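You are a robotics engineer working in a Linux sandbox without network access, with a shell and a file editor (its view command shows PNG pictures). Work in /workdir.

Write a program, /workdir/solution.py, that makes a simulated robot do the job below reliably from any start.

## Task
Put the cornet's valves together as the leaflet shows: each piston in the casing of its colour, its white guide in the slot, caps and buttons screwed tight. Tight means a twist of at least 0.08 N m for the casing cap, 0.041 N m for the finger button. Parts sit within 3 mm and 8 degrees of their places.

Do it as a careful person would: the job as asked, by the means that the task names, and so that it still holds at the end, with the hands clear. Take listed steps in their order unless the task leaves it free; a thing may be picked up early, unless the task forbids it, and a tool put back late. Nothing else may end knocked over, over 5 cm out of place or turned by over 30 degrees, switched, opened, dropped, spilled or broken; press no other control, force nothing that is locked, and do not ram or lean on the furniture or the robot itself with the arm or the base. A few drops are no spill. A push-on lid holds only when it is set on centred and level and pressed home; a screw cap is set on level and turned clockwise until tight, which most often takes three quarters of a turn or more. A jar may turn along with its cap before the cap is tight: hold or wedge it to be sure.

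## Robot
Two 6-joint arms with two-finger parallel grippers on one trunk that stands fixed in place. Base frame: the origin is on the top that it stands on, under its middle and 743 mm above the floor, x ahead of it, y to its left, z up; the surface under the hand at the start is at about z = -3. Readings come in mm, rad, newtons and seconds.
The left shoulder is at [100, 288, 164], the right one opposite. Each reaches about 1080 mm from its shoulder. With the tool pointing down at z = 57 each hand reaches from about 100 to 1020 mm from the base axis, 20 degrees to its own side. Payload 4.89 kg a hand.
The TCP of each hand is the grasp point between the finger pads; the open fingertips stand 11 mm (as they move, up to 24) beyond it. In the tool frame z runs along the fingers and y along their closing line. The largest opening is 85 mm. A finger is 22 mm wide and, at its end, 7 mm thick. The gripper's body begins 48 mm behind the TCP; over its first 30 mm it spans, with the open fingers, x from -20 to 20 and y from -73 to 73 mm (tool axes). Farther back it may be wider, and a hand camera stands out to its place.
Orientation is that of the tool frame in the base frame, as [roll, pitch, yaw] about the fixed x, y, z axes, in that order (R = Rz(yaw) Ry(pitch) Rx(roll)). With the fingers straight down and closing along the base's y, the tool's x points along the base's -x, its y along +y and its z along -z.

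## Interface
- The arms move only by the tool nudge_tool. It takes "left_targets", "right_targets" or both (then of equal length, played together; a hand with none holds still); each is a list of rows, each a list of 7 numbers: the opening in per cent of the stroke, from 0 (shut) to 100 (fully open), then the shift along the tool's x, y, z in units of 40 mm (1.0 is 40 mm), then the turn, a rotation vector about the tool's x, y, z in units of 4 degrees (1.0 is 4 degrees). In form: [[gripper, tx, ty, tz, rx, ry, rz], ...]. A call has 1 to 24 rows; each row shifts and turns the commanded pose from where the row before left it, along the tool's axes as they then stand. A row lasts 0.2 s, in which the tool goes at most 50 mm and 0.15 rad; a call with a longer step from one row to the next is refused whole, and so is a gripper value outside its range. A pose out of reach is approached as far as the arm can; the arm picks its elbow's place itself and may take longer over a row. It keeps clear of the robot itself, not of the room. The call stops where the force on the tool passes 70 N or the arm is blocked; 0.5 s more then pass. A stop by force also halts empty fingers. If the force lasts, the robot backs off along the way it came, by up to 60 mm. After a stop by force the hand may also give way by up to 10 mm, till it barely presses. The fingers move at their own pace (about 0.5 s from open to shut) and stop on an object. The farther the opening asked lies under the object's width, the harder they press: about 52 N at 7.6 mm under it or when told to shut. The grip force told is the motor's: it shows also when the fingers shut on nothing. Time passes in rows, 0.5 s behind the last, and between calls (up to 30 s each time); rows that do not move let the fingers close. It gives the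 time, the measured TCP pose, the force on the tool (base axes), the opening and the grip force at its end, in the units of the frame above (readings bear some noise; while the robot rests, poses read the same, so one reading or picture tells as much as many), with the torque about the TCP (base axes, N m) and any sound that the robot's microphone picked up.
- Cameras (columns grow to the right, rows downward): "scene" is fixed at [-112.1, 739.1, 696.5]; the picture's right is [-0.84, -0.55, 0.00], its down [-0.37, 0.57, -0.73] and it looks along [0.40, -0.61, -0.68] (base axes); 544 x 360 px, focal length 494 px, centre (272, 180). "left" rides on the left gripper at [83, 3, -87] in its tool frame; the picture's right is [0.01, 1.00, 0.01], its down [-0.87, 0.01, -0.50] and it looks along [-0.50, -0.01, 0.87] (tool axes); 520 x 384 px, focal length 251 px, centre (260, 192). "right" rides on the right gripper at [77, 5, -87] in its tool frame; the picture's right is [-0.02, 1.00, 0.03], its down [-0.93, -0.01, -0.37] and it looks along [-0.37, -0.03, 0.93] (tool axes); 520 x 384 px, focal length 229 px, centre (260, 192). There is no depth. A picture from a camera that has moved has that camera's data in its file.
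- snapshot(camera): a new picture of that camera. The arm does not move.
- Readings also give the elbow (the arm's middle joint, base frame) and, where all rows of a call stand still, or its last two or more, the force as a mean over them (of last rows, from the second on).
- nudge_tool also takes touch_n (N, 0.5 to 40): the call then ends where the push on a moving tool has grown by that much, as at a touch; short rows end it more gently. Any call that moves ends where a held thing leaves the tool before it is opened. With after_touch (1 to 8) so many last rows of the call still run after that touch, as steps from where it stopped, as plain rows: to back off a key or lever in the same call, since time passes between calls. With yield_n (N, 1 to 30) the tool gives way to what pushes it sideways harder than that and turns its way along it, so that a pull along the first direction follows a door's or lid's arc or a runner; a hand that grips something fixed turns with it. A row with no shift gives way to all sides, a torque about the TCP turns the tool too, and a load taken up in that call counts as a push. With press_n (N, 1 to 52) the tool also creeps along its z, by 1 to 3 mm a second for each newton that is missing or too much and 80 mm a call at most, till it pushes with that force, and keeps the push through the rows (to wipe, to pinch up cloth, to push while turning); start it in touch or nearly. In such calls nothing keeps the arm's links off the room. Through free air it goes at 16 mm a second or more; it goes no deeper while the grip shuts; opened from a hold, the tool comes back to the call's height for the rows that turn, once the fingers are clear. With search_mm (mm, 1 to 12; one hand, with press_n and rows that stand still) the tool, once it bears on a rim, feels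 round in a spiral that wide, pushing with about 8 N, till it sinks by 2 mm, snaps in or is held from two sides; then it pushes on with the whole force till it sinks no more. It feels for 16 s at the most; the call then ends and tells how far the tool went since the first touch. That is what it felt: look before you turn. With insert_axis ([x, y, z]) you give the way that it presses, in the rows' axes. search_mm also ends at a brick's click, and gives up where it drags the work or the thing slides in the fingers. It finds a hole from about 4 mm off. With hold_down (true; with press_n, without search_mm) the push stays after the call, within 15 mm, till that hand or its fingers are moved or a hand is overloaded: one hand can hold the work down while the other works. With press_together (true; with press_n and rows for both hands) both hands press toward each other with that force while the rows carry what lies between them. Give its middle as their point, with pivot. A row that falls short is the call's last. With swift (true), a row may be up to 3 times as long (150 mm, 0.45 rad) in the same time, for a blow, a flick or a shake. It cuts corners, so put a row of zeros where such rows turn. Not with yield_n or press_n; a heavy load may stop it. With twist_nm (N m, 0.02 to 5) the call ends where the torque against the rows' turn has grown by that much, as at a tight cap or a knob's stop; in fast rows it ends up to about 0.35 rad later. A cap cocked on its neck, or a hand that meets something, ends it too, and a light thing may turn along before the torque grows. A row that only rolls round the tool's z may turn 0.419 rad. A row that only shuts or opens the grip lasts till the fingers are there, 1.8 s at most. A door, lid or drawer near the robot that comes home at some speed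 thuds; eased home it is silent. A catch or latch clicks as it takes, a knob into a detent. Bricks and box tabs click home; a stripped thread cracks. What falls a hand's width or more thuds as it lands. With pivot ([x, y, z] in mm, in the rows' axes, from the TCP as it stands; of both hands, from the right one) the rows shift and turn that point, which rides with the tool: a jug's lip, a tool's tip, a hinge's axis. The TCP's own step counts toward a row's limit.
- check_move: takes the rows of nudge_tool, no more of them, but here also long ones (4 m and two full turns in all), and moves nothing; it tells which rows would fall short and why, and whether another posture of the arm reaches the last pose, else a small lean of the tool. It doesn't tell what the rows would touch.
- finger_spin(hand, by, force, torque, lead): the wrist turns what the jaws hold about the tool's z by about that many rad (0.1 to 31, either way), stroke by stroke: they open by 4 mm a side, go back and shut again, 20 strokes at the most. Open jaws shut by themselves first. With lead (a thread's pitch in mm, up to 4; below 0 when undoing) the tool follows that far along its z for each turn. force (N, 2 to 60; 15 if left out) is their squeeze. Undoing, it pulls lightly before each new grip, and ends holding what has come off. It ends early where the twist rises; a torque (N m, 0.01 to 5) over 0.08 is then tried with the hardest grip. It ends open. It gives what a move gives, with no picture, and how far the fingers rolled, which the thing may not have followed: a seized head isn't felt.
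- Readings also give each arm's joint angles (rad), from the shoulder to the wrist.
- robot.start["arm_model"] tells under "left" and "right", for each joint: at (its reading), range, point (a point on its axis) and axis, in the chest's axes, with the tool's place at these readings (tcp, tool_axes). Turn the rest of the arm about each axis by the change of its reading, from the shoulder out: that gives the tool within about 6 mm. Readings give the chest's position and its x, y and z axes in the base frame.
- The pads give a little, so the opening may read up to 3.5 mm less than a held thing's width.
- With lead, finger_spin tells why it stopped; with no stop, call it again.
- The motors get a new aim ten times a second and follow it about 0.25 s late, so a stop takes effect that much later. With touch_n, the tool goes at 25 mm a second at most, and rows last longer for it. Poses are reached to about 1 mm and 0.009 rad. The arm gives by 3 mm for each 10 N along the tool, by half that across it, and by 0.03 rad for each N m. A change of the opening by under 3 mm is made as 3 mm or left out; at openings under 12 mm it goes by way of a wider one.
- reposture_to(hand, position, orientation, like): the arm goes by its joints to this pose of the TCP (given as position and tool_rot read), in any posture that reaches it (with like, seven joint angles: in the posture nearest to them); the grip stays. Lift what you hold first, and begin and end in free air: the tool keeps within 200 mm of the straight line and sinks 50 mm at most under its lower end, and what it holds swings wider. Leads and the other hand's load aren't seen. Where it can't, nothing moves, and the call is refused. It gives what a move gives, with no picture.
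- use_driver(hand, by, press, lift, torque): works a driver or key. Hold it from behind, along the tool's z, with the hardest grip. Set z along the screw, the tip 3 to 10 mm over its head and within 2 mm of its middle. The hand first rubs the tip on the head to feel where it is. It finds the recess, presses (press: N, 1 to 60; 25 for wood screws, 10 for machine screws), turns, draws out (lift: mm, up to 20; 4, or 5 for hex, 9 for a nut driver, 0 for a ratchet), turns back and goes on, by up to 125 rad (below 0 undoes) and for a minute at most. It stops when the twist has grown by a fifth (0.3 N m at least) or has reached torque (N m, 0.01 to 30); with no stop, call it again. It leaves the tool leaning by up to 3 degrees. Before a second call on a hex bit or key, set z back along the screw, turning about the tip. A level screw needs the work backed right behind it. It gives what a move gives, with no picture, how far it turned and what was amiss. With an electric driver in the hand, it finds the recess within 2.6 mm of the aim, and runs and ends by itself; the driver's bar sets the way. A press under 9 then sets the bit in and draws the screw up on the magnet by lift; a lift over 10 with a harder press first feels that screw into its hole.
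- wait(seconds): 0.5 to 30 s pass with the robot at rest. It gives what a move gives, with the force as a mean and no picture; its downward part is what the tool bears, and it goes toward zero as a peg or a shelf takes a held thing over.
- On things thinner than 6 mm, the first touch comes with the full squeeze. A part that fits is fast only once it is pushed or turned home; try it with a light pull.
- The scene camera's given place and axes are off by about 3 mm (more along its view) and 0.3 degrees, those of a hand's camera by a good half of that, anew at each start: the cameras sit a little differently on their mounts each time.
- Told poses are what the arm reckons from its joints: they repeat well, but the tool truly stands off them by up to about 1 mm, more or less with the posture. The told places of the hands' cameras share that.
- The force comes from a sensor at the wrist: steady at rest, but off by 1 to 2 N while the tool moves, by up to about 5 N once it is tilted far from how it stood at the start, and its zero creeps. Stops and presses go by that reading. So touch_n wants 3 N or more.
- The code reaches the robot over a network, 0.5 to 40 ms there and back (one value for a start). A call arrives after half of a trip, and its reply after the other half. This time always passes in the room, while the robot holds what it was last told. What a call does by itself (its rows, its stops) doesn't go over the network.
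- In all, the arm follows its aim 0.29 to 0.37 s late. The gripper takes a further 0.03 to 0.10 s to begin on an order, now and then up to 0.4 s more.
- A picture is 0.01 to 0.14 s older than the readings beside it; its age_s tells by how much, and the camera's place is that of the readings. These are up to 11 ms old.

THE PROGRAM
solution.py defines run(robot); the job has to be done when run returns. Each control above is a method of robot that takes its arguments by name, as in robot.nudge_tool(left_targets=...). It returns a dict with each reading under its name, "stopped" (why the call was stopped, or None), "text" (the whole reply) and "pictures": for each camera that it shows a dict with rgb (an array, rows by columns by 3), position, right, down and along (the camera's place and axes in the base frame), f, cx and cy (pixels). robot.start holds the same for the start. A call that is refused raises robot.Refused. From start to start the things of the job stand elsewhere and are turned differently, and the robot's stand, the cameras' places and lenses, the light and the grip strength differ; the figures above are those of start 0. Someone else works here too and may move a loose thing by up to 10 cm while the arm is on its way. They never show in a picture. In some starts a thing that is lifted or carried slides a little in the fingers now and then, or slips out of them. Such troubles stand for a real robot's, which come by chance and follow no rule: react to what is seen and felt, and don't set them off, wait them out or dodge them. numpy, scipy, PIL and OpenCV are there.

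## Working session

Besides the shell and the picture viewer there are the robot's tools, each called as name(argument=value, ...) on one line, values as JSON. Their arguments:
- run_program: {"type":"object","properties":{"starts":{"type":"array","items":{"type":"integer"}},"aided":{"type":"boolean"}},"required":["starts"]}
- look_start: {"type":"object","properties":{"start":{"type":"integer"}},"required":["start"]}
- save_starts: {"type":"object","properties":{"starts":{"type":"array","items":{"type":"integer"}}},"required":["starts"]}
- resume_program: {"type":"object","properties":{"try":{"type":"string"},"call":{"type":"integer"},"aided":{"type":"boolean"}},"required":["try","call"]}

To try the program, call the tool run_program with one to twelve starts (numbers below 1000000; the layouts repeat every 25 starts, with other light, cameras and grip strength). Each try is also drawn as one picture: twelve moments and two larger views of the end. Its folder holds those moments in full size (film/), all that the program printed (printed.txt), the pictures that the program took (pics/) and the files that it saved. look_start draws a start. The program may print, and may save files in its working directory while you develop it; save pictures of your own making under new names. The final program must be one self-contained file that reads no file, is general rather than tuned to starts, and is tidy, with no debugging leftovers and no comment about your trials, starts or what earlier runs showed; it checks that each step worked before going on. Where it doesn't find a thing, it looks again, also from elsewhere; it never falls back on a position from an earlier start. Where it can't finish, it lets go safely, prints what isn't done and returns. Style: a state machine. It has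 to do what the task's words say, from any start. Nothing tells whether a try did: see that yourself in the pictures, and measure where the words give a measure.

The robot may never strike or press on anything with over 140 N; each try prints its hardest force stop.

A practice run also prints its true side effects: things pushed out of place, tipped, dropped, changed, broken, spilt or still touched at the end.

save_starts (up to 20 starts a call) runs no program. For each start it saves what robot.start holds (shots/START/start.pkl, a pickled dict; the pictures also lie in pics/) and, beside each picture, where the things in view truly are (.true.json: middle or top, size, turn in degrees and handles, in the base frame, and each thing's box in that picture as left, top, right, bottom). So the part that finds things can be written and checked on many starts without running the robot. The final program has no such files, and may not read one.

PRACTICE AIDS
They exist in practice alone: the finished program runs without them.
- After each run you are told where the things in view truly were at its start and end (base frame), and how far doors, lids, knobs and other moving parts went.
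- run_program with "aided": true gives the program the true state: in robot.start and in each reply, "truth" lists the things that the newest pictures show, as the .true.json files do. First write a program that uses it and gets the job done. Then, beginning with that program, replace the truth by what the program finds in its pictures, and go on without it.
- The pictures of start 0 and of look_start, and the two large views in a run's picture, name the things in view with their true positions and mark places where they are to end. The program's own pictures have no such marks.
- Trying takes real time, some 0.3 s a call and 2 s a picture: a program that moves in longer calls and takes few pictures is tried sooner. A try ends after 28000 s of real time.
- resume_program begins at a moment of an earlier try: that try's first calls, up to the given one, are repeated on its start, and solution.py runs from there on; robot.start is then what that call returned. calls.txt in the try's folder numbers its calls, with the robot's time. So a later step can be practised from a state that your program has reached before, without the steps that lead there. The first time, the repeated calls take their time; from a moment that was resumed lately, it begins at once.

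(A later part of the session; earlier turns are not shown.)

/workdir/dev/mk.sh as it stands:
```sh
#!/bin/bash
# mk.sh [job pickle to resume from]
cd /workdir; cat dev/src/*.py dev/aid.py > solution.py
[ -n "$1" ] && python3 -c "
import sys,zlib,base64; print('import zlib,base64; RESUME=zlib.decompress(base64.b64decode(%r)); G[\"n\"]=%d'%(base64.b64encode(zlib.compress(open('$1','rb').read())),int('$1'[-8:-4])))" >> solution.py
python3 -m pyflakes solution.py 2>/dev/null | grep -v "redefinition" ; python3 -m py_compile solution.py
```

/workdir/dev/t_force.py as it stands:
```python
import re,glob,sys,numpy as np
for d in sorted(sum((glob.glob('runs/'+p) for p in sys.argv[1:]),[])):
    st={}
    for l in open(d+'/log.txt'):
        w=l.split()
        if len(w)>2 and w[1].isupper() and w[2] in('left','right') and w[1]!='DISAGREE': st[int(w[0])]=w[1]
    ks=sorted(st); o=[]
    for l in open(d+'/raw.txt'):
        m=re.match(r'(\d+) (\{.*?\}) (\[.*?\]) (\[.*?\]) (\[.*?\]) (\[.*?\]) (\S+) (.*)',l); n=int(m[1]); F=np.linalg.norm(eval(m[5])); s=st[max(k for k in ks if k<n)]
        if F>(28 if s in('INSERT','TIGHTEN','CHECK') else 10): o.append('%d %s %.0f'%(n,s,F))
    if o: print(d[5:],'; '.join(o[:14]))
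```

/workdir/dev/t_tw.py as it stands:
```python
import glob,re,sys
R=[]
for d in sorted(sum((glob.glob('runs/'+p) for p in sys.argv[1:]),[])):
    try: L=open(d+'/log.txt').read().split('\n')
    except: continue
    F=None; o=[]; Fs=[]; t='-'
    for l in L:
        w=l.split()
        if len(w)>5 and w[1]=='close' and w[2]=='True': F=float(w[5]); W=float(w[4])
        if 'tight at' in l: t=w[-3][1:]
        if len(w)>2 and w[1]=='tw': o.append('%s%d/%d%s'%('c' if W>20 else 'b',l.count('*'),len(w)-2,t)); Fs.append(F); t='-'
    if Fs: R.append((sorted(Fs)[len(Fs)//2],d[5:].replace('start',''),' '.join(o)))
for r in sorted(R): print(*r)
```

```bash
cd /workdir && cat dev/src/a_geometry.py dev/src/b_robot_model.py dev/src/n_plans.py
```

```text
"""Puts the three valves of a cornet together: springs, pistons, caps, finger buttons.

Lengths are in mm and in the base frame. Measures of the cornet and its parts are nominal; they are
multiplied by the size factor that is measured on the cornet. The state machine is at the end.
"""
import collections
import contextlib
import enum
import functools
import itertools
import math
from dataclasses import dataclass, field, replace

import cv2
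import numpy as np
from scipy import ndimage
from scipy.optimize import least_squares
from scipy.sparse.csgraph import dijkstra
from scipy.spatial.transform import Rotation

# ---------------------------------------------------------------------------------------- geometry

EX, EY, UP = np.eye(3)
POINTING_DOWN = np.diag([-1.0, 1.0, -1.0])


def norm(v):
    return np.sqrt(np.einsum("...i,...i", v, v))


def dot(a, b):
    return np.einsum("...i,...i", a, b)


def unit(v):
    v = np.asarray(v, float)
    return v / np.maximum(norm(v), 1e-9)[..., None]


def wrap(degrees):
    return (degrees + 180.0) % 360.0 - 180.0


def turn(axis, degrees):
    """Rotation matrix, or matrices, about an axis."""
    vector = np.radians(degrees)[..., None] * np.asarray(axis, float)
    return Rotation.from_rotvec(vector.reshape(-1, 3)).as_matrix().reshape(*vector.shape, 3)


def heading(degrees):
    angle = np.radians(degrees)
    return np.stack([np.cos(angle), np.sin(angle), 0 * angle], -1)


def bearing(v):
    return np.degrees(np.arctan2(v[..., 1], v[..., 0]))


def angle_between(a, b):
    return np.degrees(np.arccos(np.clip(dot(unit(a), unit(b)), -1, 1)))


def across(axis):
    """Two unit vectors at right angles to an axis and to each other."""
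    first = unit(np.cross(axis, [0.31, 0.52, 0.43]))
    return first, np.cross(axis, first)


def circle(axis, count):
    """That many unit vectors round an axis."""
    return heading(np.arange(count) * 360 / count)[:, :2] @ np.array(across(axis))


def axes_round(axis, way):
    """Axes whose z is the axis and whose x is turned toward the way."""
    side = unit(np.cross(axis, way))
    return np.stack([np.cross(side, axis), side, axis + 0 * side], -1)


def tool_axes(yaw, pitch=0.0, roll=0.0):
    """The tool pointing down, its camera looking toward yaw; pitch tips the fingers that way."""
    return turn(UP, yaw) @ turn(-EY, pitch) @ turn(EX, roll) @ POINTING_DOWN


@dataclass(frozen=True)
class Pose:
    """A rigid placement, or an array of them."""
    p: np.ndarray
    R: np.ndarray

    def __getitem__(self, index):
        return Pose(self.p[index], self.R[index])

    def __len__(self):
        return len(self.p)

    @staticmethod
    def stack(poses):
        return Pose(np.concatenate([q.p.reshape(-1, 3) for q in poses]),
                    np.concatenate([q.R.reshape(-1, 3, 3) for q in poses]))

    @staticmethod
    def putting(local, target, axes):
        """The pose with these axes that puts a point of its own frame on the target."""
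        p = target - np.einsum("...ij,...j", axes, np.asarray(local, float))
        return Pose(p, np.broadcast_to(axes, (*p.shape, 3)).copy())

    def shifted(self, by):
        return Pose.putting(np.zeros(3), self.p + by, self.R)

    def backed(self, distance):
        return self.shifted(-distance * self.R[..., 2])

    def out(self, points):
        """Points of this frame in the base frame."""
        points = np.asarray(points, float)
        return points @ np.swapaxes(self.R, -1, -2) + (self.p[..., None, :] if points.ndim > 1 else self.p)

    def into(self, points):
        return (points - self.p) @ self.R

    def turn_to(self, other):
        """The rotation vector, in degrees and in this frame, that leads to the other's axes."""
        return np.degrees(Rotation.from_matrix(self.R.T @ other.R).as_rotvec())

    def toward(self, other, share):
        spin = Rotation.from_rotvec(share * np.radians(self.turn_to(other)))
        return Pose(self.p + share * (other.p - self.p), self.R @ spin.as_matrix())


def line_between(a, b, step=20.0, step_degrees=6.0):
    """Poses along the straight way from a to b, without a."""
    count = max(1, math.ceil(norm(b.p - a.p) / step), math.ceil(norm(a.turn_to(b)) / step_degrees))
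    return a.toward(b, np.arange(1, count + 1)[:, None] / count)


class Solid:
    """A convex body, with the corners of its hull and the signed distance of points from it."""

    def bounds(self):
        return np.array([self.hull.min(0), self.hull.max(0)])


class Box(Solid):
    def __init__(self, frame, low, high):
        low, high = np.asarray(low, float), np.asarray(high, float)
        self.frame = Pose(frame.out((low + high) / 2), frame.R)
        self.half = (high - low) / 2
        self.hull = frame.out(list(itertools.product(*zip(low, high))))

    def distance(self, points):
        over = np.abs(self.frame.into(points)) - self.half
        return norm(np.maximum(over, 0)) + np.minimum(over.max(-1), 0)


class Cone(Solid):
    """A cylinder or cone with flat ends."""

    def __init__(self, start, end, radius, end_radius=None):
        self.start, end = np.asarray(start, float), np.asarray(end, float)
        self.axis, self.length = unit(end - self.start), norm(end - self.start)
        self.radius = radius
        end_radius = radius if end_radius is None else end_radius
        self.slope = (end_radius - radius) / self.length
        ring = circle(self.axis, 16)
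        self.hull = np.r_[self.start + radius * ring, end + end_radius * ring]

    def distance(self, points):
        offset = points - self.start
        along = offset @ self.axis
        radial = np.sqrt(np.maximum(dot(offset, offset) - along ** 2, 0))
        side = (radial - self.radius - self.slope * np.clip(along, 0, self.length)) / math.hypot(1, self.slope)
        ends = np.maximum(-along, along - self.length)
        return np.hypot(np.maximum(side, 0), np.maximum(ends, 0)) + np.minimum(np.maximum(side, ends), 0)


def distance_to(solids, points, far=90.0):
    """Distance of each point from the nearest solid, exact up to far."""
    flat = points.reshape(-1, 3)
    x, y, z = np.ascontiguousarray(flat.T)
    nearest = np.full(len(flat), far)
    bounds = np.reshape([solid.bounds for solid in solids], (-1, 2, 3)) + [[-far], [far]]
    in_range = ((bounds[:, 0] < flat.max(0, initial=-np.inf)) & (bounds[:, 1] > flat.min(0, initial=np.inf))).all(-1)
    for solid, (low, high) in itertools.compress(zip(solids, bounds), in_range):
        near = np.flatnonzero((z < high[2]) & (z > low[2]) & (x > low[0]) & (x < high[0]) & (y > low[1]) & (y < high[1]))
        if len(near):
            nearest[near] = np.minimum(nearest[near], solid.distance(flat[near]))
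    return nearest.reshape(points.shape[:-1])


def distance_to_segment(points, start, end):
    way = end - start
    share = np.clip(dot(points - start, way) / dot(way, way), 0, 1)
    return norm(points - start - share[..., None] * way)


def maximise(score, mean, spread, rounds=8, samples=200):
    """Cross-entropy search; score takes rows of parameters. Gives the best row and its score."""
    rng = np.random.default_rng(0)
    mean, root = np.array(mean, float), np.diag(np.array(spread, float))
    best, best_score = mean, -np.inf
    for _ in range(rounds):
        rows = mean + rng.standard_normal((samples, len(mean))) @ root.T
        rows[0], rows[1] = mean, best
        scores = score(rows)
        order = np.argsort(-scores)[:max(8, samples // 10)]
        best, best_score = rows[order[0]], scores[order[0]]
        offsets = rows[order] - (mean + rows[order].mean(0)) / 2
        mean = rows[order].mean(0)
        root = np.linalg.cholesky(0.9 * offsets.T @ offsets / len(order) + 0.1 * root @ root.T + 1e-12 * np.eye(len(mean)))
    return best, float(best_score)


# ------------------------------------------------------------------------------------- robot model

SIDES = {"left": 1, "right": -1}
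UPPER_ARM, FOREARM, WRIST_ASIDE, WRIST_LINK, TOOL_LENGTH = 425.0, 392.0, 134.0, 100.0, 242.0
JOINT_LOW = np.array([-2.9, -1.6, 0.3, -1.1, 0.35, -3.0])
JOINT_HIGH = np.array([2.9, 1.9, 2.82, 4.7, 2.8, 3.0])
JOINT_STEP = math.radians(0.1)
FULL_OPENING = 85.0
PAD_HALF_WIDTH, PAD_THICKNESS = 11.0, 7.3
MAST = (np.array([0.0, 0.0, 70.0]), np.array([-175.0, 0.0, 860.0]), 22)
CAMERA_PLACE = np.array([80.0, 3.0, -87.0])


def arm_base(side):
    return np.array([60.0, 420.0 * side, 164.0])


def joint_angles(side, tool):
    """Inverse kinematics with the elbow up; NaN where a pose is out of reach."""
    z, x = tool.R[..., 2], tool.R[..., 0]
    wrist = tool.p - TOOL_LENGTH * z - arm_base(side)
    with np.errstate(invalid="ignore"):
        swing = bearing(wrist) + side * np.degrees(np.arcsin(WRIST_ASIDE / norm(wrist[..., :2])))
        ahead = heading(swing)
        inward = -side * np.cross(UP, ahead)
        link = unit(side * np.cross(inward, z))
        reach = wrist - WRIST_LINK * link
        a, c = dot(reach, ahead), reach[..., 2]
        elbow = np.arccos((a * a + c * c - UPPER_ARM ** 2 - FOREARM ** 2) / (2 * UPPER_ARM * FOREARM))
    shoulder = np.arctan2(a, c) - np.arctan2(FOREARM * np.sin(elbow), UPPER_ARM + FOREARM * np.cos(elbow))
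    bend = shoulder + elbow - np.arctan2(-link[..., 2], dot(link, ahead))
    roll = -side * np.arctan2(dot(np.cross(-link, x), z), dot(-link, x))
    return np.stack([-side * np.radians(swing), shoulder, elbow, bend, np.arccos(np.clip(dot(z, inward), -1, 1)), roll], -1)


def arm_shape(side, joints):
    """Forward kinematics: the tool's pose, and the links as (start, end, radius) from the base out."""
    swing, shoulder, elbow, bend, tip, roll = np.moveaxis(joints[..., None], -2, 0)
    ahead = heading(np.degrees(-side * swing[..., 0]))
    inward = -side * np.cross(UP, ahead)
    base = arm_base(side) + 0 * ahead
    knee = base + UPPER_ARM * (np.sin(shoulder) * ahead + np.cos(shoulder) * UP)
    cuff = knee + FOREARM * (np.sin(shoulder + elbow) * ahead + np.cos(shoulder + elbow) * UP)
    link = np.cos(shoulder + elbow - bend) * ahead - np.sin(shoulder + elbow - bend) * UP
    wrist = cuff + WRIST_ASIDE * inward + WRIST_LINK * link
    z = np.cos(tip) * inward + np.sin(tip) * side * np.cross(link, inward)
    x = -np.cos(roll) * link + side * np.sin(roll) * np.cross(z, link)
    links = [(base - 170 * UP, base + 20 * UP, 62), (base + 38 * inward, base + 158 * inward, 52),
             (base + 138 * inward, knee + 138 * inward, 55), (knee + 27 * inward, knee + 150 * inward, 58),
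             (knee + 7 * inward, cuff + 7 * inward, 45), (cuff - 13 * inward, cuff + 127 * inward, 50),
             (wrist - 120 * link, wrist, 42), (wrist - 20 * z, wrist + 70 * z, 42), (wrist + 130 * z + 30 * x, wrist + 200 * z, 85)]
    return Pose(wrist + TOOL_LENGTH * z, np.stack([x, np.cross(z, x), z], -1)), links


def fingertip(opening):
    """How far the fingertips stand beyond the TCP."""
    return math.sqrt(57.15 ** 2 - (opening / 2 - 5.1) ** 2) - 32.2


def beads(start, end, radius, count):
    """Spheres (x, y, z, radius) along a line."""
    share = np.linspace(0, 1, count)[:, None]
    centres = np.asarray(start, float)[..., None, :] * (1 - share) + np.asarray(end, float)[..., None, :] * share
    return np.concatenate([centres, np.full((*centres.shape[:-1], 1), float(radius))], -1)


def finger_pieces(opening):
    """The convex pieces of both fingers, each as spheres in the tool frame; the pads come first."""
    y, tip = opening / 2, fingertip(opening)
    pad = [beads((-PAD_HALF_WIDTH, y + back, tip - up), (PAD_HALF_WIDTH, y + back, tip - up), 0, 3 if up else 5)
           for back in (0, PAD_THICKNESS) for up in (0, 8, 18, 36)]
    pad_back = [beads((x, y + 9, tip - 11), (x, y + 10, tip - 40), 4.5, 4) for x in (-5, 5)]
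    knuckle = [beads((x, y + 10, tip - 43), (x, y + 25, tip - 48), 7, 2) for x in (-8, 8)]
    outer = [beads((x, y + 25, tip - 48), (x, 52 + y / 3, -66 - y / 3), 8, 4) for x in (-7, 7)]
    inner = [beads((x, y + 8, tip - 44), (x, 13, -80), 7, 3) for x in (-13, 13)]
    return [np.concatenate(piece) * [1, sign, 1, 1] for piece in (pad, pad_back, knuckle, outer, inner) for sign in (1, -1)]


HAND_BODY = np.concatenate([
    beads((0, -24, -70), (0, 24, -70), 22, 3), beads((0, 0, -108), (0, 0, -135), 41, 2),
    beads((-41, -5, -98), (-41, 5, -110), 19, 2), beads((45, 0, -104), (55, 0, -102), 16, 2),
    beads((80, -10, -101), (80, 14, -101), 26, 2)])


def hand_spheres(opening):
    return np.concatenate([*finger_pieces(opening), HAND_BODY])


# --------------------------------------------------------------- planning how to take and put a part

ALL_ROUND = np.arange(0, 360, 15)
OVER_THE_VALVES = 50.0
AT_EASE = np.array([0.6, -0.3, 1.15, 0.85, math.pi / 2, 0.0])      # joint angles


@dataclass(frozen=True)
class Visit:
    """A pose at which the fingers close or open, and the free pose from which a straight move leads to it."""
    pose: Pose
    hover: Pose
    opening: float
    push: float = 4.0       # newtons at which that move counts as blocked

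    def is_like(self, other):
        return norm(self.pose.p - other.pose.p) < 10 and norm(self.pose.turn_to(other.pose)) < 12


@functools.cache
def holds(kind, size):
    """Ways for a part to sit between the pads, in the tool frame; the square and central ones come first."""
    low, high, radius = kind.sections[-1]
    tip, usual, ranked = fingertip(2 * radius * size), kind.bite * size / 2, []
    for lean, ahead, back in itertools.product(range(-170, 181, 10), (0, -2, 2, -4, 4, -7, 7, -9, 9), (usual, 6.5, 2.8, 1.6, 0.8, 0)):
        axis, pinch = turn(EY, lean) @ -UP, np.array([ahead, 0, tip - back])
        hold = Part(kind, size, pinch - (kind.height - kind.bite) / 2 * size * axis, axis)
        line = hold.at(np.arange(low, high, 0.25)[:, None])
        bite = np.count_nonzero((np.abs(line[:, 0]) < PAD_HALF_WIDTH) & (line[:, 2] < tip)) / 4
        if bite >= 6:
            ranked.append((abs(lean) + 3 * abs(ahead) + 3 * abs(back - usual), hold))
    return [hold for _, hold in sorted(ranked, key=lambda entry: entry[0])]


def placings(hold, centre, axis, ways):
    """Tool poses that give a held part this centre and axis and turn its guide, or else the closing line, these ways."""
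    mark = EY if hold.guide is None else hold.guide
    return Pose.putting(hold.centre, centre, axes_round(axis, ways) @ axes_round(hold.axis, mark).T)


def working_hand(width, opening):
    """The room that the hand needs to close on a part; all but the pads get a margin."""
    spheres = np.concatenate([*finger_pieces(width), hand_spheres(opening)])
    return spheres + np.outer(spheres[:, 3] > 0, (0, 0, 0, 2))


def visits(arm, poses, hold, solids, rise, spares=(14, 8)):
    """Those of the poses at which the hand has room to close or open round the part, the handiest first."""
    poses = poses[poses.R[:, 2, 2] < -0.45]
    for opening in (max(hold.width + spare, 13) for spare in spares):
        hand = working_hand(hold.width, opening)
        gaps = distance_to(solids, poses.out(hand[:, :3]), 55.0) - hand[:, 3]
        free = gaps.min(-1) > 1
        joints = joint_angles(arm.side, poses[free])
        if np.isnan(joints).any(-1).all():
            continue
        effort = np.log(1 + np.exp(-gaps[free] / 4).sum(-1)) + 0.5 * norm((joints - AT_EASE) * TRAVEL_WEIGHTS)
        order = np.argsort(effort)
        for pose in poses[free][order][arm.can_stand(joints[order], hand)]:
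            overhangs = [solid for solid in solids if solid.bounds[0, 2] > pose.out(hold.top)[2]]
            for way in (UP, -pose.R[:, 2]):
                path = line_between(pose, pose.shifted(rise * way), 6)
                if (abs(way @ pose.R[:, 1]) < 0.1 and arm.clearance(path, hand, solids).min() > 1
                        and arm.clearance(path, hold.spheres(), overhangs).min() > 1
                        and arm.can_stand(joint_angles(arm.side, path[-1:]), hand)[0]):
                    yield Visit(pose, path[-1], opening)
                    break
                if hold.kind is PISTON and hold.carried_by(pose).tilt < 20:     # it comes out of a hole
                    break
        poses = poses[~free]


def fittings(arm, hold, valve, solids):
    """Visits that bring a held part as near to its seat in the valve as the fingers can."""
    kind, cornet = hold.kind, arm.cornet
    if kind.twist and hold.tilt < 172 or kind is PISTON and hold.guide is None:
        return
    spins = np.array([SLOT] if kind is PISTON else [0, 180] if kind.twist else ALL_ROUND)
    for foot in {SPRING: (-20, -17), PISTON: (-61,)}.get(kind, (kind.seat,)):
        poses = placings(hold, valve.at(cornet, foot + kind.height / 2), UP, heading(cornet.yaw + spins))
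        for visit in visits(arm, poses, hold, solids, (OVER_THE_VALVES - foot) * hold.size, (6,)):
            if norm((visit.hover.p - visit.pose.p)[:2]) < 0.1:
                yield visit


def free_spots(arm, part):
    """Empty places on the table where this arm can work from straight above, and the part has room to fall over."""
    bench = arm.bench
    spots = grid(np.arange(140, 520, 20), np.arange(-440, 441, 20), bench.level).reshape(-1, 3)
    spots = spots[arm.can_stand(joint_angles(arm.side, Pose.putting(30 * UP, spots, tool_axes(0))), hand_spheres(FULL_OPENING))]
    room = distance_to(bench.solids(part)[1:], spots + 10 * UP, max(70.0, 1.25 * part.kind.height))
    worth = room - np.abs(norm((spots - arm_base(arm.side))[:, :2]) - 480) / 10
    chosen = []
    for spot in spots[np.argsort(-np.where(room > 35, worth, -np.inf))][:np.count_nonzero(room > 35)]:
        if len(chosen) < 3 and all(norm(spot - other) > 90 for other in chosen):
            chosen.append(spot)
    return chosen


# Ways to set a part down, the best first: its tilt, and its height over the table.
STANCES = ((0, 0), (0, 1.5), (0, 3), (0, 4.5), (90, 0), (90, 2.5), (100, 2.5), (100, 5), (120, 5), (180, 0), (180, 3))


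def restings(arm, hold, stance, spots, solids):
    """Visits that set a held part down on one of the spots."""
    tilt, drop = stance
    closings, hand = heading(ALL_ROUND), working_hand(hold.width, hold.width + 8)
    axes = turn(closings, -tilt * np.sign(hold.axis[0] or 1)) @ UP
    for spot in spots:
        centres = spot + np.outer(resting_height(hold.kind, axes) * hold.size + drop, UP)
        poses = placings(replace(hold, guide=None), centres, axes, closings)
        if arm.clearance(poses[0], hand, solids[:1]) < 1:
            return
        if 0 < tilt < 180:      # it has to lie so that the hand can then come at it from its top
            later = Pose.putting(25 * UP, spot + 25 * UP, tool_axes(bearing(axes), -55))
            poses = poses[arm.can_stand(joint_angles(arm.side, later), hand) & (arm.clearance(later, hand, solids) > 8)]
        yield from visits(arm, poses, hold, solids, 45)


def grasps(arms, part, valve, most=None):
    """Arms and visits that take a part: first so that it can be fitted at once, then so that it can be stood up."""
    bench, spares = arms[0].bench, (8,) if part.kind is PISTON else (14, 8)
    solids, sunk = bench.solids(part), bench.depth_in_floor(part) * UP
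    closings = turn(part.axis, ALL_ROUND) @ unit(np.cross(part.axis, UP) + 1e-6 * EY)
    rise, takes = max(45, 0.9 * part.kind.height * part.size * part.axis[2]), []
    in_the_way = solids + [solid for solid in part.solids if solid.radius > part.width]
    for hold, arm in itertools.product(holds(part.kind, part.size)[:most], arms):
        poses = placings(hold, part.centre + sunk, part.axis, closings)
        for number, visit in enumerate(visits(arm, poses, hold, in_the_way, rise, spares)):
            visit = replace(visit, pose=visit.pose.shifted(-sunk))
            if number == 0:
                takes.append((arm, hold, visit))
            fits = any(fittings(arm, part.seen_from(visit.pose), valve, solids))
            if fits:
                yield arm, visit
            if part.guide is None and (not fits or number == 2):
                break
    spots = {arm: free_spots(arm, part) for arm in arms}
    for stance, (arm, hold, visit) in itertools.product(STANCES, takes):
        if any(restings(arm, hold, stance, spots[arm], solids)):
            yield arm, visit
    if not most:
        yield from ((arm, visit) for arm in arms for visit in pinches(arm, part, in_the_way))


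def pinches(arm, part, solids):
    """Visits at which just the pads' ends get at a part in a tight corner; the fingers may brush its sides."""
    low, high, _ = part.kind.sections[-1]
    opening = max(part.width + 4, 13)
    hand = np.concatenate([*finger_pieces(part.width), hand_spheres(opening)])
    least, most = np.array([(-200, 200), (-200, 200), (low + 2, high - 2), (-9, 9), (0, 6), (0, 1)]).T

    def approaches(rows, distances):
        spin, lean, along, ahead, back, climb = np.clip(rows, least, most).T
        axes = turn(part.axis, spin) @ axes_round(-part.axis, across(part.axis)[0]) @ turn(EY, lean)
        poses = Pose.putting(np.c_[ahead, 0 * ahead, fingertip(part.width) - back], part.at(along[:, None]), axes)
        way = unit(-axes[..., 2] * (1 - np.outer(1 - climb, UP)))
        return [poses.shifted(distance * way) for distance in distances]

    def room(rows, distances=(0, 8, 16, 28)):
        return np.min([arm.clearance(poses, hand, solids) - distance / 12 for poses, distance in zip(approaches(rows, distances), distances)], 0)

    def worth(rows):
        stands = sum(arm.can_stand(joint_angles(arm.side, poses), hand) * 1 for poses in approaches(rows, (0, 28)))
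        depth = np.minimum(rows[:, 4], 10 - np.abs(rows[:, 3])).clip(-9, 3)
        return np.minimum(room(rows), depth - 0.5) + 10 * (stands - 2) + 0.1 * depth

    seeds = np.random.default_rng(0).uniform(least, most, (12000, len(least)))
    seeds = seeds[approaches(seeds, (0,))[0].R[:, 2, 2] < -0.3]
    seeds = seeds[np.argsort(-room(seeds, (0,)))[:200]]
    for row, score in sorted((maximise(worth, seed, (6, 6, 1, 2, 1.5, 0.3)) for seed in seeds[np.argsort(-worth(seeds))[:4]]),
                             key=lambda found: -found[1]):
        if score > (0.5 if part.kind is PISTON else -0.8):
            pose, hover = approaches(row[None], (0, 28))
            yield Visit(pose[0], hover[0], opening, push=15.0)


def drags(arms, part):
    """Arms and visits that set the shut fingertips on a part, with the stroke that then draws it toward free room."""
    solids, hand, outline = arms[0].bench.solids(part), working_hand(0, 0), part.spheres()[:, :3]
    walls = [solid for solid in solids if solid.bounds[1, 2] > outline[:, 2].min() + 4]
    doubt = np.clip(-distance_to(walls, outline).min(), 0, 6)       # where the part is, no wall can be
    strokes = 30 * heading(ALL_ROUND)
    crowding = sum(np.exp(-distance_to(walls, outline + share * strokes[:, None]) / 10).sum(-1) for share in (0.2, 0.6, 1))
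    axes = tool_axes(*np.array(list(itertools.product(ALL_ROUND, (0, -15, 15, -30, 30, -50), (0, -20, 20)))).T)
    low, high, _ = max(part.kind.sections, key=lambda section: section[2])
    for stroke, beyond, share in itertools.product(strokes[np.argsort(crowding)[:5]], (12, 8, 5, 2), (0.5, 0.2, 0.8)):
        column = part.at(low + share * (high - low)) + np.outer(np.arange(0, 100, 0.5), UP)
        crest = column[distance_to(part.solids, column) < 0][-1]
        heels = -np.sign(((UP + 0.2 * unit(stroke)) @ axes).round(3)) * (PAD_HALF_WIDTH, PAD_THICKNESS, fingertip(0))
        poses = Pose.putting(heels, crest - beyond * unit(stroke), axes)
        stages = [poses.shifted(by) for by in (15 * UP + stroke / 3, doubt * unit(stroke), stroke / 2, stroke)]
        room = np.min([Arm.clearance(stage, hand, solids) for stage in stages], 0)
        order = np.argsort(4 * axes[:, 2, 2] - np.minimum(room, 4))
        order = order[room[order] > 1]
        for arm in arms:
            in_reach = np.all([arm.can_stand(joint_angles(arm.side, stage[order]), hand) for stage in stages], 0)
            yield from ((arm, Visit(poses[best], stages[0][best], 0.0), stroke) for best in order[in_reach][:1])
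```

```bash
cd /workdir && dev/mk.sh && cp -r dev/src dev/src_047 && cat dev/layouts.txt | head -40; df -h /workdir | tail -1; du -sh runs
```

```text
0: | S (288,321,6) (365,354,6) (381,183,-3) | C (91,96,-3) (299,188,-3) (345,101,-3) | B (90,-99,-3) (168,-165,5) (345,-57,-3)
1: | S (141,-39,-6) (171,16,-6) (347,-32,-6) | C (150,-127,-6) (195,-252,2) (269,-392,-6) | B (245,-301,2) (255,-251,2) (421,-281,-6)
2: | S (240,339,-1) (291,-43,-1) (327,83,-1) | C (88,-69,-1) (380,53,-1) (487,-402,-1) | B (146,-167,-2)T90 (318,-346,7) (373,-427,-1)
3: | S (69,182,-4) (167,496,-4) (295,99,-4) | C (60,-246,-4) (164,-335,-4) (196,-193,4) | B (69,-146,-4) (263,24,-6)T90 (317,-257,-7)T90
4: | S (93,-3,-2) (140,3,-2) (322,151,-2) | C (164,-157,-2) (345,-334,-2) (385,-146,-2) | B (137,-251,-2) (338,-115,-2) (375,-80,-2)
5: | S (116,4,-8) (283,263,0) (335,426,-8) | C (124,-97,-8) (230,-339,0) (348,-218,-10)T25 | B (332,-104,-8) (432,-207,-8) (438,-362,-8)T180
6: | S (331,147,-10) (372,429,-10) (392,35,-10) | C (224,-189,-2) (305,-37,-10) (374,-93,-10) | B (99,-113,-10) (165,-139,-10) (331,-90,-10)
7: | S (41,221,-5) (384,14,-5) (480,222,-5) | C (268,-386,-5) (298,-264,3) (391,-123,-5) | B (154,-277,-5) (245,-220,3) (379,-47,-5)
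8: | S (305,113,-10) (319,-20,-10) (479,228,-10) | C (53,-133,-10) (106,-43,-10) (267,-307,-2) | B (136,-175,-10) (214,-316,-2) (400,-435,-10)
9: | S (122,84,-7) (346,114,-7) (370,443,-7) | C (81,-63,-7) (146,-338,-7) (321,-388,-7) | B (284,-201,0)T90 (304,38,-7) (380,-116,-7)
10: | S (51,283,-8) (112,44,-8) (123,165,-8) | C (271,-310,0) (281,-420,-8) (531,-334,-8) | B (307,-392,-8) (318,-35,-8) (349,-248,0)
11: | S (25,257,-2) (111,71,-2) (362,41,-2) | C (6,-215,-2) (149,-295,6) (350,-292,-2) | B (63,-291,-2) (223,-293,6) (263,-199,6)
12: | S (343,142,-7) (364,-104,-7) (384,113,-7) | C (51,-240,-7) (112,-133,-7) (379,-194,-7) | B (155,-236,-7)T180 (307,-325,1) (319,-420,-7)
13: | S (115,66,-7) (157,345,-7) (258,474,-7) | C (103,-113,-7) (198,-266,1) (386,-180,-7) | B (137,-266,-7) (160,57,-7) (163,-40,-7)
14: | S (130,26,-8) (330,55,-8) (386,157,-8) | C (313,-237,-9)T24 (345,-47,-8) (404,-8,-8) | B (163,-262,-8)T180 (334,-111,-8) (362,-275,0)
15: | S (106,-30,-10) (361,33,-10) (404,340,-10) | C (144,-121,-10) (387,-173,-10) (439,-75,-10) | B (149,-148,-10)T180 (172,-286,-10) (353,-271,-2)
16: | S (83,284,0) (92,-48,0) (328,-40,0) | C (358,-106,0) (385,-236,0) (390,-16,0) | B (146,-231,0) (190,-337,8) (280,-275,0)
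17: | S (166,236,8) (258,399,0) (351,-114,0) | C (77,-234,0) (149,-79,0) (384,-310,8) | B (127,-98,0) (196,57,12) (393,-366,8)
18: | S (115,294,-8) (404,136,-8) (480,314,-8) | C (128,-265,-8) (368,-450,-8) (560,-308,-8) | B (242,-294,0) (309,-316,0) (388,-396,-8)
19: | S (88,168,-8) (224,147,-8) (315,332,-8) | C (268,-329,0) (359,-167,-8) (364,-469,-8) | B (288,-131,-8) (326,-80,-8) (361,-205,-8)
20: | S (411,226,-10) (429,132,-10) (434,342,-10) | C (129,48,-10) (186,-192,-2) (410,-268,-10) | B (137,-146,-10) (179,-312,-2) (355,-201,-10)
21: | S (200,325,1) (225,370,-7) (383,57,-7) | C (126,-288,-7) (331,35,-7) (445,-264,-7) | B (256,-210,-7)T180 (257,-401,-7) (347,-389,-7)
22: | S (272,140,-2) (324,365,-2) (330,96,-2) | C (189,-490,-2) (304,10,-2) (319,-268,-3)T25 | B (100,-202,-2) (278,-312,6) (361,-280,-2)
23: | S (125,92,-8) (163,175,-8) (258,458,-8) | C (124,-3,-8) (156,-142,-8) (483,-311,-8) | B (125,-230,-8) (290,-264,-4)T90 (358,31,-8)
24: | S (218,399,-10)T90 (340,-36,-7) (394,300,-7) | C (188,-184,-9)T27 (397,-46,-7) (418,-185,-7) | B (152,-242,-7) (233,-52,5) (333,-346,-7)
28: | S (69,182,-4) (167,496,-4) (295,99,-4) | C (60,-246,-4) (164,-335,-4) (196,-193,4) | B (69,-146,-4) (278,-4,-4)T180 (316,-257,-7)T90
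/dev/vda        252G   13G   69G  16% /
12G	runs
```

run_program(starts=[72,65,79,80,82,83,84,85,86], aided=true)

```text
start 72: the program ran to its end; ended at 1867 s after 981 calls; force stops 0; side effects: none; picture: runs/047_start72/film.png
truly, at the start (base frame, mm): red piston middle [248.0, 275.0, 58.0], turned -58.0 degrees; green piston middle [304.0, 273.0, 58.0], turned -143.0 degrees; blue piston middle [193.0, 278.0, 58.0], turned -73.0 degrees; casing cap middle [319.0, -267.0, 8.0], turned -168.0 degrees; casing cap middle [304.0, 10.0, 3.0], turned 54.0 degrees; leaflet middle [479.0, 23.0, 131.0], turned -100.0 degrees
truly, at the end (base frame, mm): casing cap middle [192.0, -58.0, 133.0], turned -7.0 degrees; finger button middle [194.0, -4.0, 162.0], turned 149.0 degrees; casing cap middle [193.0, -31.0, 133.0], turned 114.0 degrees; finger button middle [192.0, -31.0, 163.0], turned 126.0 degrees; casing cap middle [194.0, -4.0, 133.0], turned -148.0 degrees; finger button middle [192.0, -58.0, 162.0], turned -38.0 degrees
Setback: the cap has left the fingers.
The valves are put together.

start 65: the program ran to its end; ended at 1950 s after 1004 calls; force stops 0; side effects: none; picture: runs/047_start65/film.png
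truly, at the start (base frame, mm): valve spring middle [361.0, 33.0, 7.0], turned -90.0 degrees; red piston middle [201.0, 260.0, 45.0], turned -50.0 degrees; valve spring middle [404.0, 340.0, 7.0], turned 118.0 degrees; green piston middle [251.0, 265.0, 45.0], turned -135.0 degrees; blue piston middle [303.0, 269.0, 45.0], turned -65.0 degrees; casing cap middle [439.0, -74.0, -5.0], turned -117.0 degrees; finger button middle [353.0, -271.0, 5.0], turned 16.0 degrees; casing cap middle [144.0, -121.0, -5.0], turned -89.0 degrees; finger button middle [172.0, -286.0, -3.0], turned -9.0 degrees; casing cap middle [387.0, -173.0, -5.0], turned 172.0 degrees; leaflet middle [579.0, -29.0, 123.0], turned -88.0 degrees
truly, at the end (base frame, mm): casing cap middle [239.0, -43.0, 114.0], turned 74.0 degrees; finger button middle [241.0, -68.0, 141.0], turned 139.0 degrees; casing cap middle [241.0, -68.0, 114.0], turned 57.0 degrees; finger button middle [237.0, -19.0, 140.0], turned 13.0 degrees; casing cap middle [237.0, -18.0, 114.0], turned -72.0 degrees; finger button middle [239.0, -43.0, 140.0], turned -166.0 degrees
Setback: the piston has slid in the fingers.
The valves are put together.

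start 79: the program ran to its end; ended at 2138 s after 1081 calls; force stops 0; side effects: none; picture: runs/047_start79/film.png
truly, at the start (base frame, mm): valve spring middle [322.0, 151.0, 16.0], turned 126.0 degrees; red piston middle [205.0, 342.0, 56.0], turned -53.0 degrees; green piston middle [259.0, 344.0, 56.0], turned -138.0 degrees; blue piston middle [314.0, 346.0, 56.0], turned -68.0 degrees; finger button middle [339.0, -115.0, 5.0], turned 113.0 degrees; casing cap middle [385.0, -146.0, 3.0], turned 58.0 degrees; casing cap middle [164.0, -157.0, 3.0], turned -98.0 degrees; finger button middle [375.0, -80.0, 5.0], turned -83.0 degrees; leaflet middle [531.0, 34.0, 131.0], turned -88.0 degrees
truly, at the end (base frame, mm): casing cap middle [231.0, 35.0, 130.0], turned 41.0 degrees; finger button middle [232.0, 8.0, 158.0], turned 31.0 degrees; casing cap middle [232.0, 9.0, 130.0], turned 13.0 degrees; finger button middle [230.0, 61.0, 159.0], turned -146.0 degrees; casing cap middle [230.0, 62.0, 130.0], turned 20.0 degrees; finger button middle [231.0, 35.0, 158.0], turned -27.0 degrees
The valves are put together.

start 80: the program ran to its end; ended at 2208 s after 1112 calls; force stops 0; side effects: none; picture: runs/047_start80/film.png
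truly, at the start (base frame, mm): valve spring middle [335.0, 426.0, 11.0], turned -67.0 degrees; red piston middle [279.0, 307.0, 54.0], turned -52.0 degrees; green piston middle [220.0, 305.0, 54.0], turned -137.0 degrees; valve spring middle [283.0, 263.0, 19.0], turned -63.0 degrees; blue piston middle [338.0, 310.0, 54.0], turned -67.0 degrees; casing cap middle [124.0, -97.0, -3.0], turned -121.0 degrees; finger button middle [432.0, -207.0, -1.0], turned -150.0 degrees; finger button middle [444.0, -365.0, -1.0], turned 39.0 degrees; leaflet middle [564.0, 125.0, 124.0], turned -84.0 degrees
truly, at the end (base frame, mm): casing cap middle [252.0, 25.0, 134.0], turned -27.0 degrees; finger button middle [252.0, 24.0, 164.0], turned -16.0 degrees; casing cap middle [255.0, -33.0, 134.0], turned 2.0 degrees; finger button middle [253.0, -4.0, 164.0], turned -75.0 degrees; casing cap middle [253.0, -4.0, 134.0], turned -95.0 degrees; finger button middle [255.0, -33.0, 164.0], turned -119.0 degrees
The valves are put together.

start 82: the program ran to its end; ended at 1969 s after 1068 calls; force stops 0; side effects: none; picture: runs/047_start82/film.png
truly, at the start (base frame, mm): valve spring middle [480.0, 222.0, 12.0], turned -178.0 degrees; red piston middle [204.0, 366.0, 52.0], turned -53.0 degrees; valve spring middle [384.0, 14.0, 12.0], turned 80.0 degrees; green piston middle [310.0, 371.0, 52.0], turned -138.0 degrees; blue piston middle [258.0, 368.0, 52.0], turned -68.0 degrees; casing cap middle [268.0, -386.0, 0.0], turned -176.0 degrees; finger button middle [379.0, -47.0, 2.0], turned -72.0 degrees; casing cap middle [298.0, -264.0, 8.0], turned -50.0 degrees; casing cap middle [391.0, -123.0, 0.0], turned 156.0 degrees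; finger button middle [154.0, -277.0, 2.0], turned -163.0 degrees; leaflet middle [558.0, -21.0, 128.0], turned -92.0 degrees
truly, at the end (base frame, mm): casing cap middle [229.0, 60.0, 124.0], turned 58.0 degrees; finger button middle [229.0, 60.0, 151.0], turned 173.0 degrees; casing cap middle [228.0, 86.0, 124.0], turned -65.0 degrees; finger button middle [230.0, 34.0, 151.0], turned 5.0 degrees; casing cap middle [230.0, 34.0, 124.0], turned 29.0 degrees; finger button middle [228.0, 86.0, 153.0], turned 23.0 degrees
The valves are put together.

start 83: the program ran to its end; ended at 2098 s after 1213 calls; force stops 0; side effects: none; picture: runs/047_start83/film.png
truly, at the start (base frame, mm): valve spring middle [319.0, -20.0, 7.0], turned 88.0 degrees; red piston middle [236.0, 265.0, 45.0], turned -50.0 degrees; valve spring middle [305.0, 113.0, 7.0], turned -111.0 degrees; green piston middle [287.0, 271.0, 45.0], turned -135.0 degrees; valve spring middle [479.0, 228.0, 7.0], turned -56.0 degrees; blue piston middle [185.0, 260.0, 45.0], turned -65.0 degrees; casing cap middle [267.0, -307.0, 3.0], turned 77.0 degrees; finger button middle [400.0, -435.0, -3.0], turned -53.0 degrees; casing cap middle [53.0, -133.0, -5.0], turned 99.0 degrees; casing cap middle [106.0, -43.0, -5.0], turned 0.0 degrees; finger button middle [136.0, -175.0, -3.0], turned 157.0 degrees; leaflet middle [505.0, -32.0, 123.0], turned -93.0 degrees
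truly, at the end (base frame, mm): casing cap middle [229.0, -68.0, 115.0], turned -123.0 degrees; finger button middle [226.0, -43.0, 141.0], turned -41.0 degrees; casing cap middle [226.0, -43.0, 115.0], turned 33.0 degrees; finger button middle [224.0, -18.0, 141.0], turned -105.0 degrees; casing cap middle [224.0, -18.0, 115.0], turned -125.0 degrees; finger button middle [229.0, -68.0, 141.0], turned 15.0 degrees
The valves are put together.

start 84: the program ran to its end; ended at 2554 s after 1319 calls; force stops 0; side effects: none; picture: runs/047_start84/film.png
truly, at the start (base frame, mm): red piston middle [311.0, 362.0, 50.0], turned -55.0 degrees; valve spring middle [370.0, 443.0, 11.0], turned -166.0 degrees; green piston middle [257.0, 363.0, 50.0], turned -140.0 degrees; blue piston middle [204.0, 362.0, 50.0], turned -70.0 degrees; casing cap middle [146.0, -338.0, -2.0], turned -42.0 degrees; casing cap middle [321.0, -388.0, -2.0], turned -9.0 degrees; casing cap middle [81.0, -63.0, -2.0], turned 122.0 degrees; leaflet middle [487.0, 133.0, 126.0], turned -89.0 degrees
truly, at the end (base frame, mm): red piston middle [219.0, 81.0, 103.0], turned -96.0 degrees; green piston middle [219.0, 55.0, 103.0], turned -94.0 degrees; blue piston middle [219.0, 29.0, 103.0], turned -95.0 degrees; casing cap middle [220.0, 55.0, 123.0], turned 108.0 degrees; finger button middle [220.0, 55.0, 150.0], turned -139.0 degrees; casing cap middle [220.0, 29.0, 123.0], turned 33.0 degrees; finger button middle [220.0, 81.0, 150.0], turned -130.0 degrees; casing cap middle [220.0, 81.0, 123.0], turned 17.0 degrees; finger button middle [220.0, 28.0, 150.0], turned -85.0 degrees
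Setback: the left arm was stopped on its way: stopped in row 5 (left hand): the held thing left the tool; the commanded pose is now the measured one.
Setback: the left arm was stopped on its way: stopped in row 10 (left hand): the held thing left the tool; the commanded pose is now the measured one.
Setback: the spring is not in the red valve.
The valves are put together.

start 85: the program ran to its end; ended at 2457 s after 1208 calls; force stops 0; side effects: none; picture: runs/047_start85/film.png
truly, at the start (base frame, mm): valve spring middle [112.0, 44.0, 11.0], turned -94.0 degrees; red piston middle [310.0, 293.0, 54.0], turned -52.0 degrees; green piston middle [251.0, 290.0, 54.0], turned -137.0 degrees; valve spring middle [123.0, 165.0, 11.0], turned 141.0 degrees; blue piston middle [193.0, 286.0, 54.0], turned -67.0 degrees; casing cap middle [271.0, -310.0, 5.0], turned -47.0 degrees; finger button middle [307.0, -392.0, -1.0], turned -55.0 degrees; casing cap middle [531.0, -334.0, -3.0], turned -144.0 degrees; finger button middle [349.0, -248.0, 7.0], turned -75.0 degrees; casing cap middle [281.0, -420.0, -3.0], turned -68.0 degrees; finger button middle [318.0, -35.0, -1.0], turned 27.0 degrees; leaflet middle [516.0, 18.0, 124.0], turned -93.0 degrees
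truly, at the end (base frame, mm): casing cap middle [230.0, -50.0, 133.0], turned 29.0 degrees; finger button middle [228.0, -22.0, 163.0], turned 129.0 degrees; casing cap middle [227.0, 7.0, 133.0], turned -159.0 degrees; finger button middle [227.0, 7.0, 163.0], turned 38.0 degrees; casing cap middle [228.0, -21.0, 133.0], turned -143.0 degrees; finger button middle [230.0, -50.0, 163.0], turned -170.0 degrees
Setback: the left arm was stopped on its way: stopped in row 9 (left hand): the held thing left the tool; the commanded pose is now the measured one.
Setback: the left arm was stopped on its way: stopped in row 8 (left hand): the held thing left the tool; the commanded pose is now the measured one.
The valves are put together.

start 86: the program ran to its end; ended at 1901 s after 998 calls; force stops 0; side effects: none; picture: runs/047_start86/film.png
truly, at the start (base frame, mm): valve spring middle [111.0, 71.0, 18.0], turned 67.0 degrees; red piston middle [222.0, 353.0, 61.0], turned -61.0 degrees; green piston middle [338.0, 341.0, 61.0], turned -146.0 degrees; valve spring middle [362.0, 41.0, 18.0], turned -94.0 degrees; blue piston middle [280.0, 347.0, 61.0], turned -76.0 degrees; casing cap middle [350.0, -292.0, 4.0], turned -93.0 degrees; casing cap middle [149.0, -296.0, 12.0], turned 51.0 degrees; finger button middle [63.0, -291.0, 6.0], turned 62.0 degrees; finger button middle [263.0, -199.0, 14.0], turned 124.0 degrees; leaflet middle [503.0, 14.0, 131.0], turned -101.0 degrees
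truly, at the end (base frame, mm): casing cap middle [208.0, 72.0, 140.0], turned 106.0 degrees; finger button middle [202.0, 15.0, 170.0], turned 106.0 degrees; casing cap middle [202.0, 15.0, 140.0], turned 145.0 degrees; finger button middle [209.0, 72.0, 170.0], turned -1.0 degrees; casing cap middle [205.0, 44.0, 140.0], turned 158.0 degrees; finger button middle [205.0, 44.0, 170.0], turned -115.0 degrees
The valves are put together.
```

```bash
cd /workdir; cat dev/sl.sh; grep -n "tight\|proud\|  tw\|on stem\|CHOOSE button" runs/047_start82/log.txt | tail -32 | cut -c1-260; cd dev; OMP_NUM_THREADS=1 python3 t_tw.py '047*' | tail -30; python3 t_force.py '047*' | tail -20
```

```text
#!/bin/bash
# short log: sl.sh run from to
awk -v a=${2:-0} -v b=${3:-99999} '$1+0>=a && $1+0<=b' runs/$1/log.txt | grep -v "^[0-9]*   views\|tw \|sinks True\|slide\|press\|proud\|range\|RELEASE\|CHECK\|CARRY\|TIGHTEN\|RECOVER\|DISAGREE\|STOP\|on stem True" | cut -c1-130 | sed 's/ t[0-9]* cpu.*//' | awk '/SEARCH/{printf "S%s ",$1; next} /CHOOSE/{c=$0; next} /EXAMINE/{print ""; print c; next} {print}' | grep -v '^$'
63:286    proud 0.81 True [0.2 0.2 1.7] 0.00
81:340    proud 0.29 True [ 0.  -0.3  2. ] 0.00
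98:390    proud 1.19 True [ 0.2 -0.1  1.3] 0.00
117:503 !! The red valve's cap is tight at 0.19 N m.
118:503   tw -20/-0 -10/-0 0/-0 -10/-0 0/0 0/-0 10/-0 -10/0 0/0 0/0 0/0 0/0 10/-0 -10/-0 -70*/0
121:510    proud -0.94 True [0.6 0.3 0.9] 13.70
142:631 !! The blue valve's cap is tight at 0.20 N m.
143:631   tw -10/-0 0/-0 0/-0 0/0 0/0 10/0 0/-0 -10/-0 0/0 -10/0 0/0 0/0 0/0 -80*/0
146:638    proud -0.74 True [0.  0.1 0.8] 13.70
159:766 !! The green valve's cap is tight at 0.20 N m.
160:766   tw -20/0 -10/-0 -10/-0 -20/0 -20/2 -20/-0 -20/0 10/-0 -20/-0 -10/-0 -20/-0 -10/0 -20/-1 0/0 -40/0 -20/-0 -30/0 -10/1 -10/0 -20/5 -50*/-0 -60*/-0
163:773    proud -0.56 True [-0.3 -0.2  0.9] 13.20
164:774 CHOOSE button red button[ 152.9 -277.4    2.2] T0 s49
179:830   on stem True
182:880 !! The red valve's button is tight at 0.14 N m.
183:880   tw -30/0 -20/-0 -10/-0 -10/0 -10/-0 -20/-0 -30/-0 -20/0 -10/-0 -70*/0
186:886    proud 0.56 True [0.  0.3 1.3] 0.00
187:887 CHOOSE button blue button[ 244.2 -220.8   10. ] T0 s47
196:922   on stem True
199:961 !! The blue valve's button is tight at 0.16 N m.
200:961   tw 0/0 -10/0 0/-0 0/0 0/0 10/-0 10/-0 10/0 0/-0 0*/0
203:967    proud -2.32 True [ 0.9 -0.4  1.7] 0.00
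204:968 CHOOSE button green button[379.4 -47.2   2.5] T0 s46
213:1001   on stem True
216:1059 !! The green valve's button is tight at 0.13 N m.
217:1059   tw 0/5 0/-1 0/0 0/0 -10/-0 0/0 -10/0 0/-0 0/-0 -10/2 10/-0 -20*/0 -10*/-0
220:1065    proud -2.22 True [ 0.6 -0.7  1.2] 0.00
221:1066 CHOOSE button red button[379.7 -47.3   1.6] T0 s35
```

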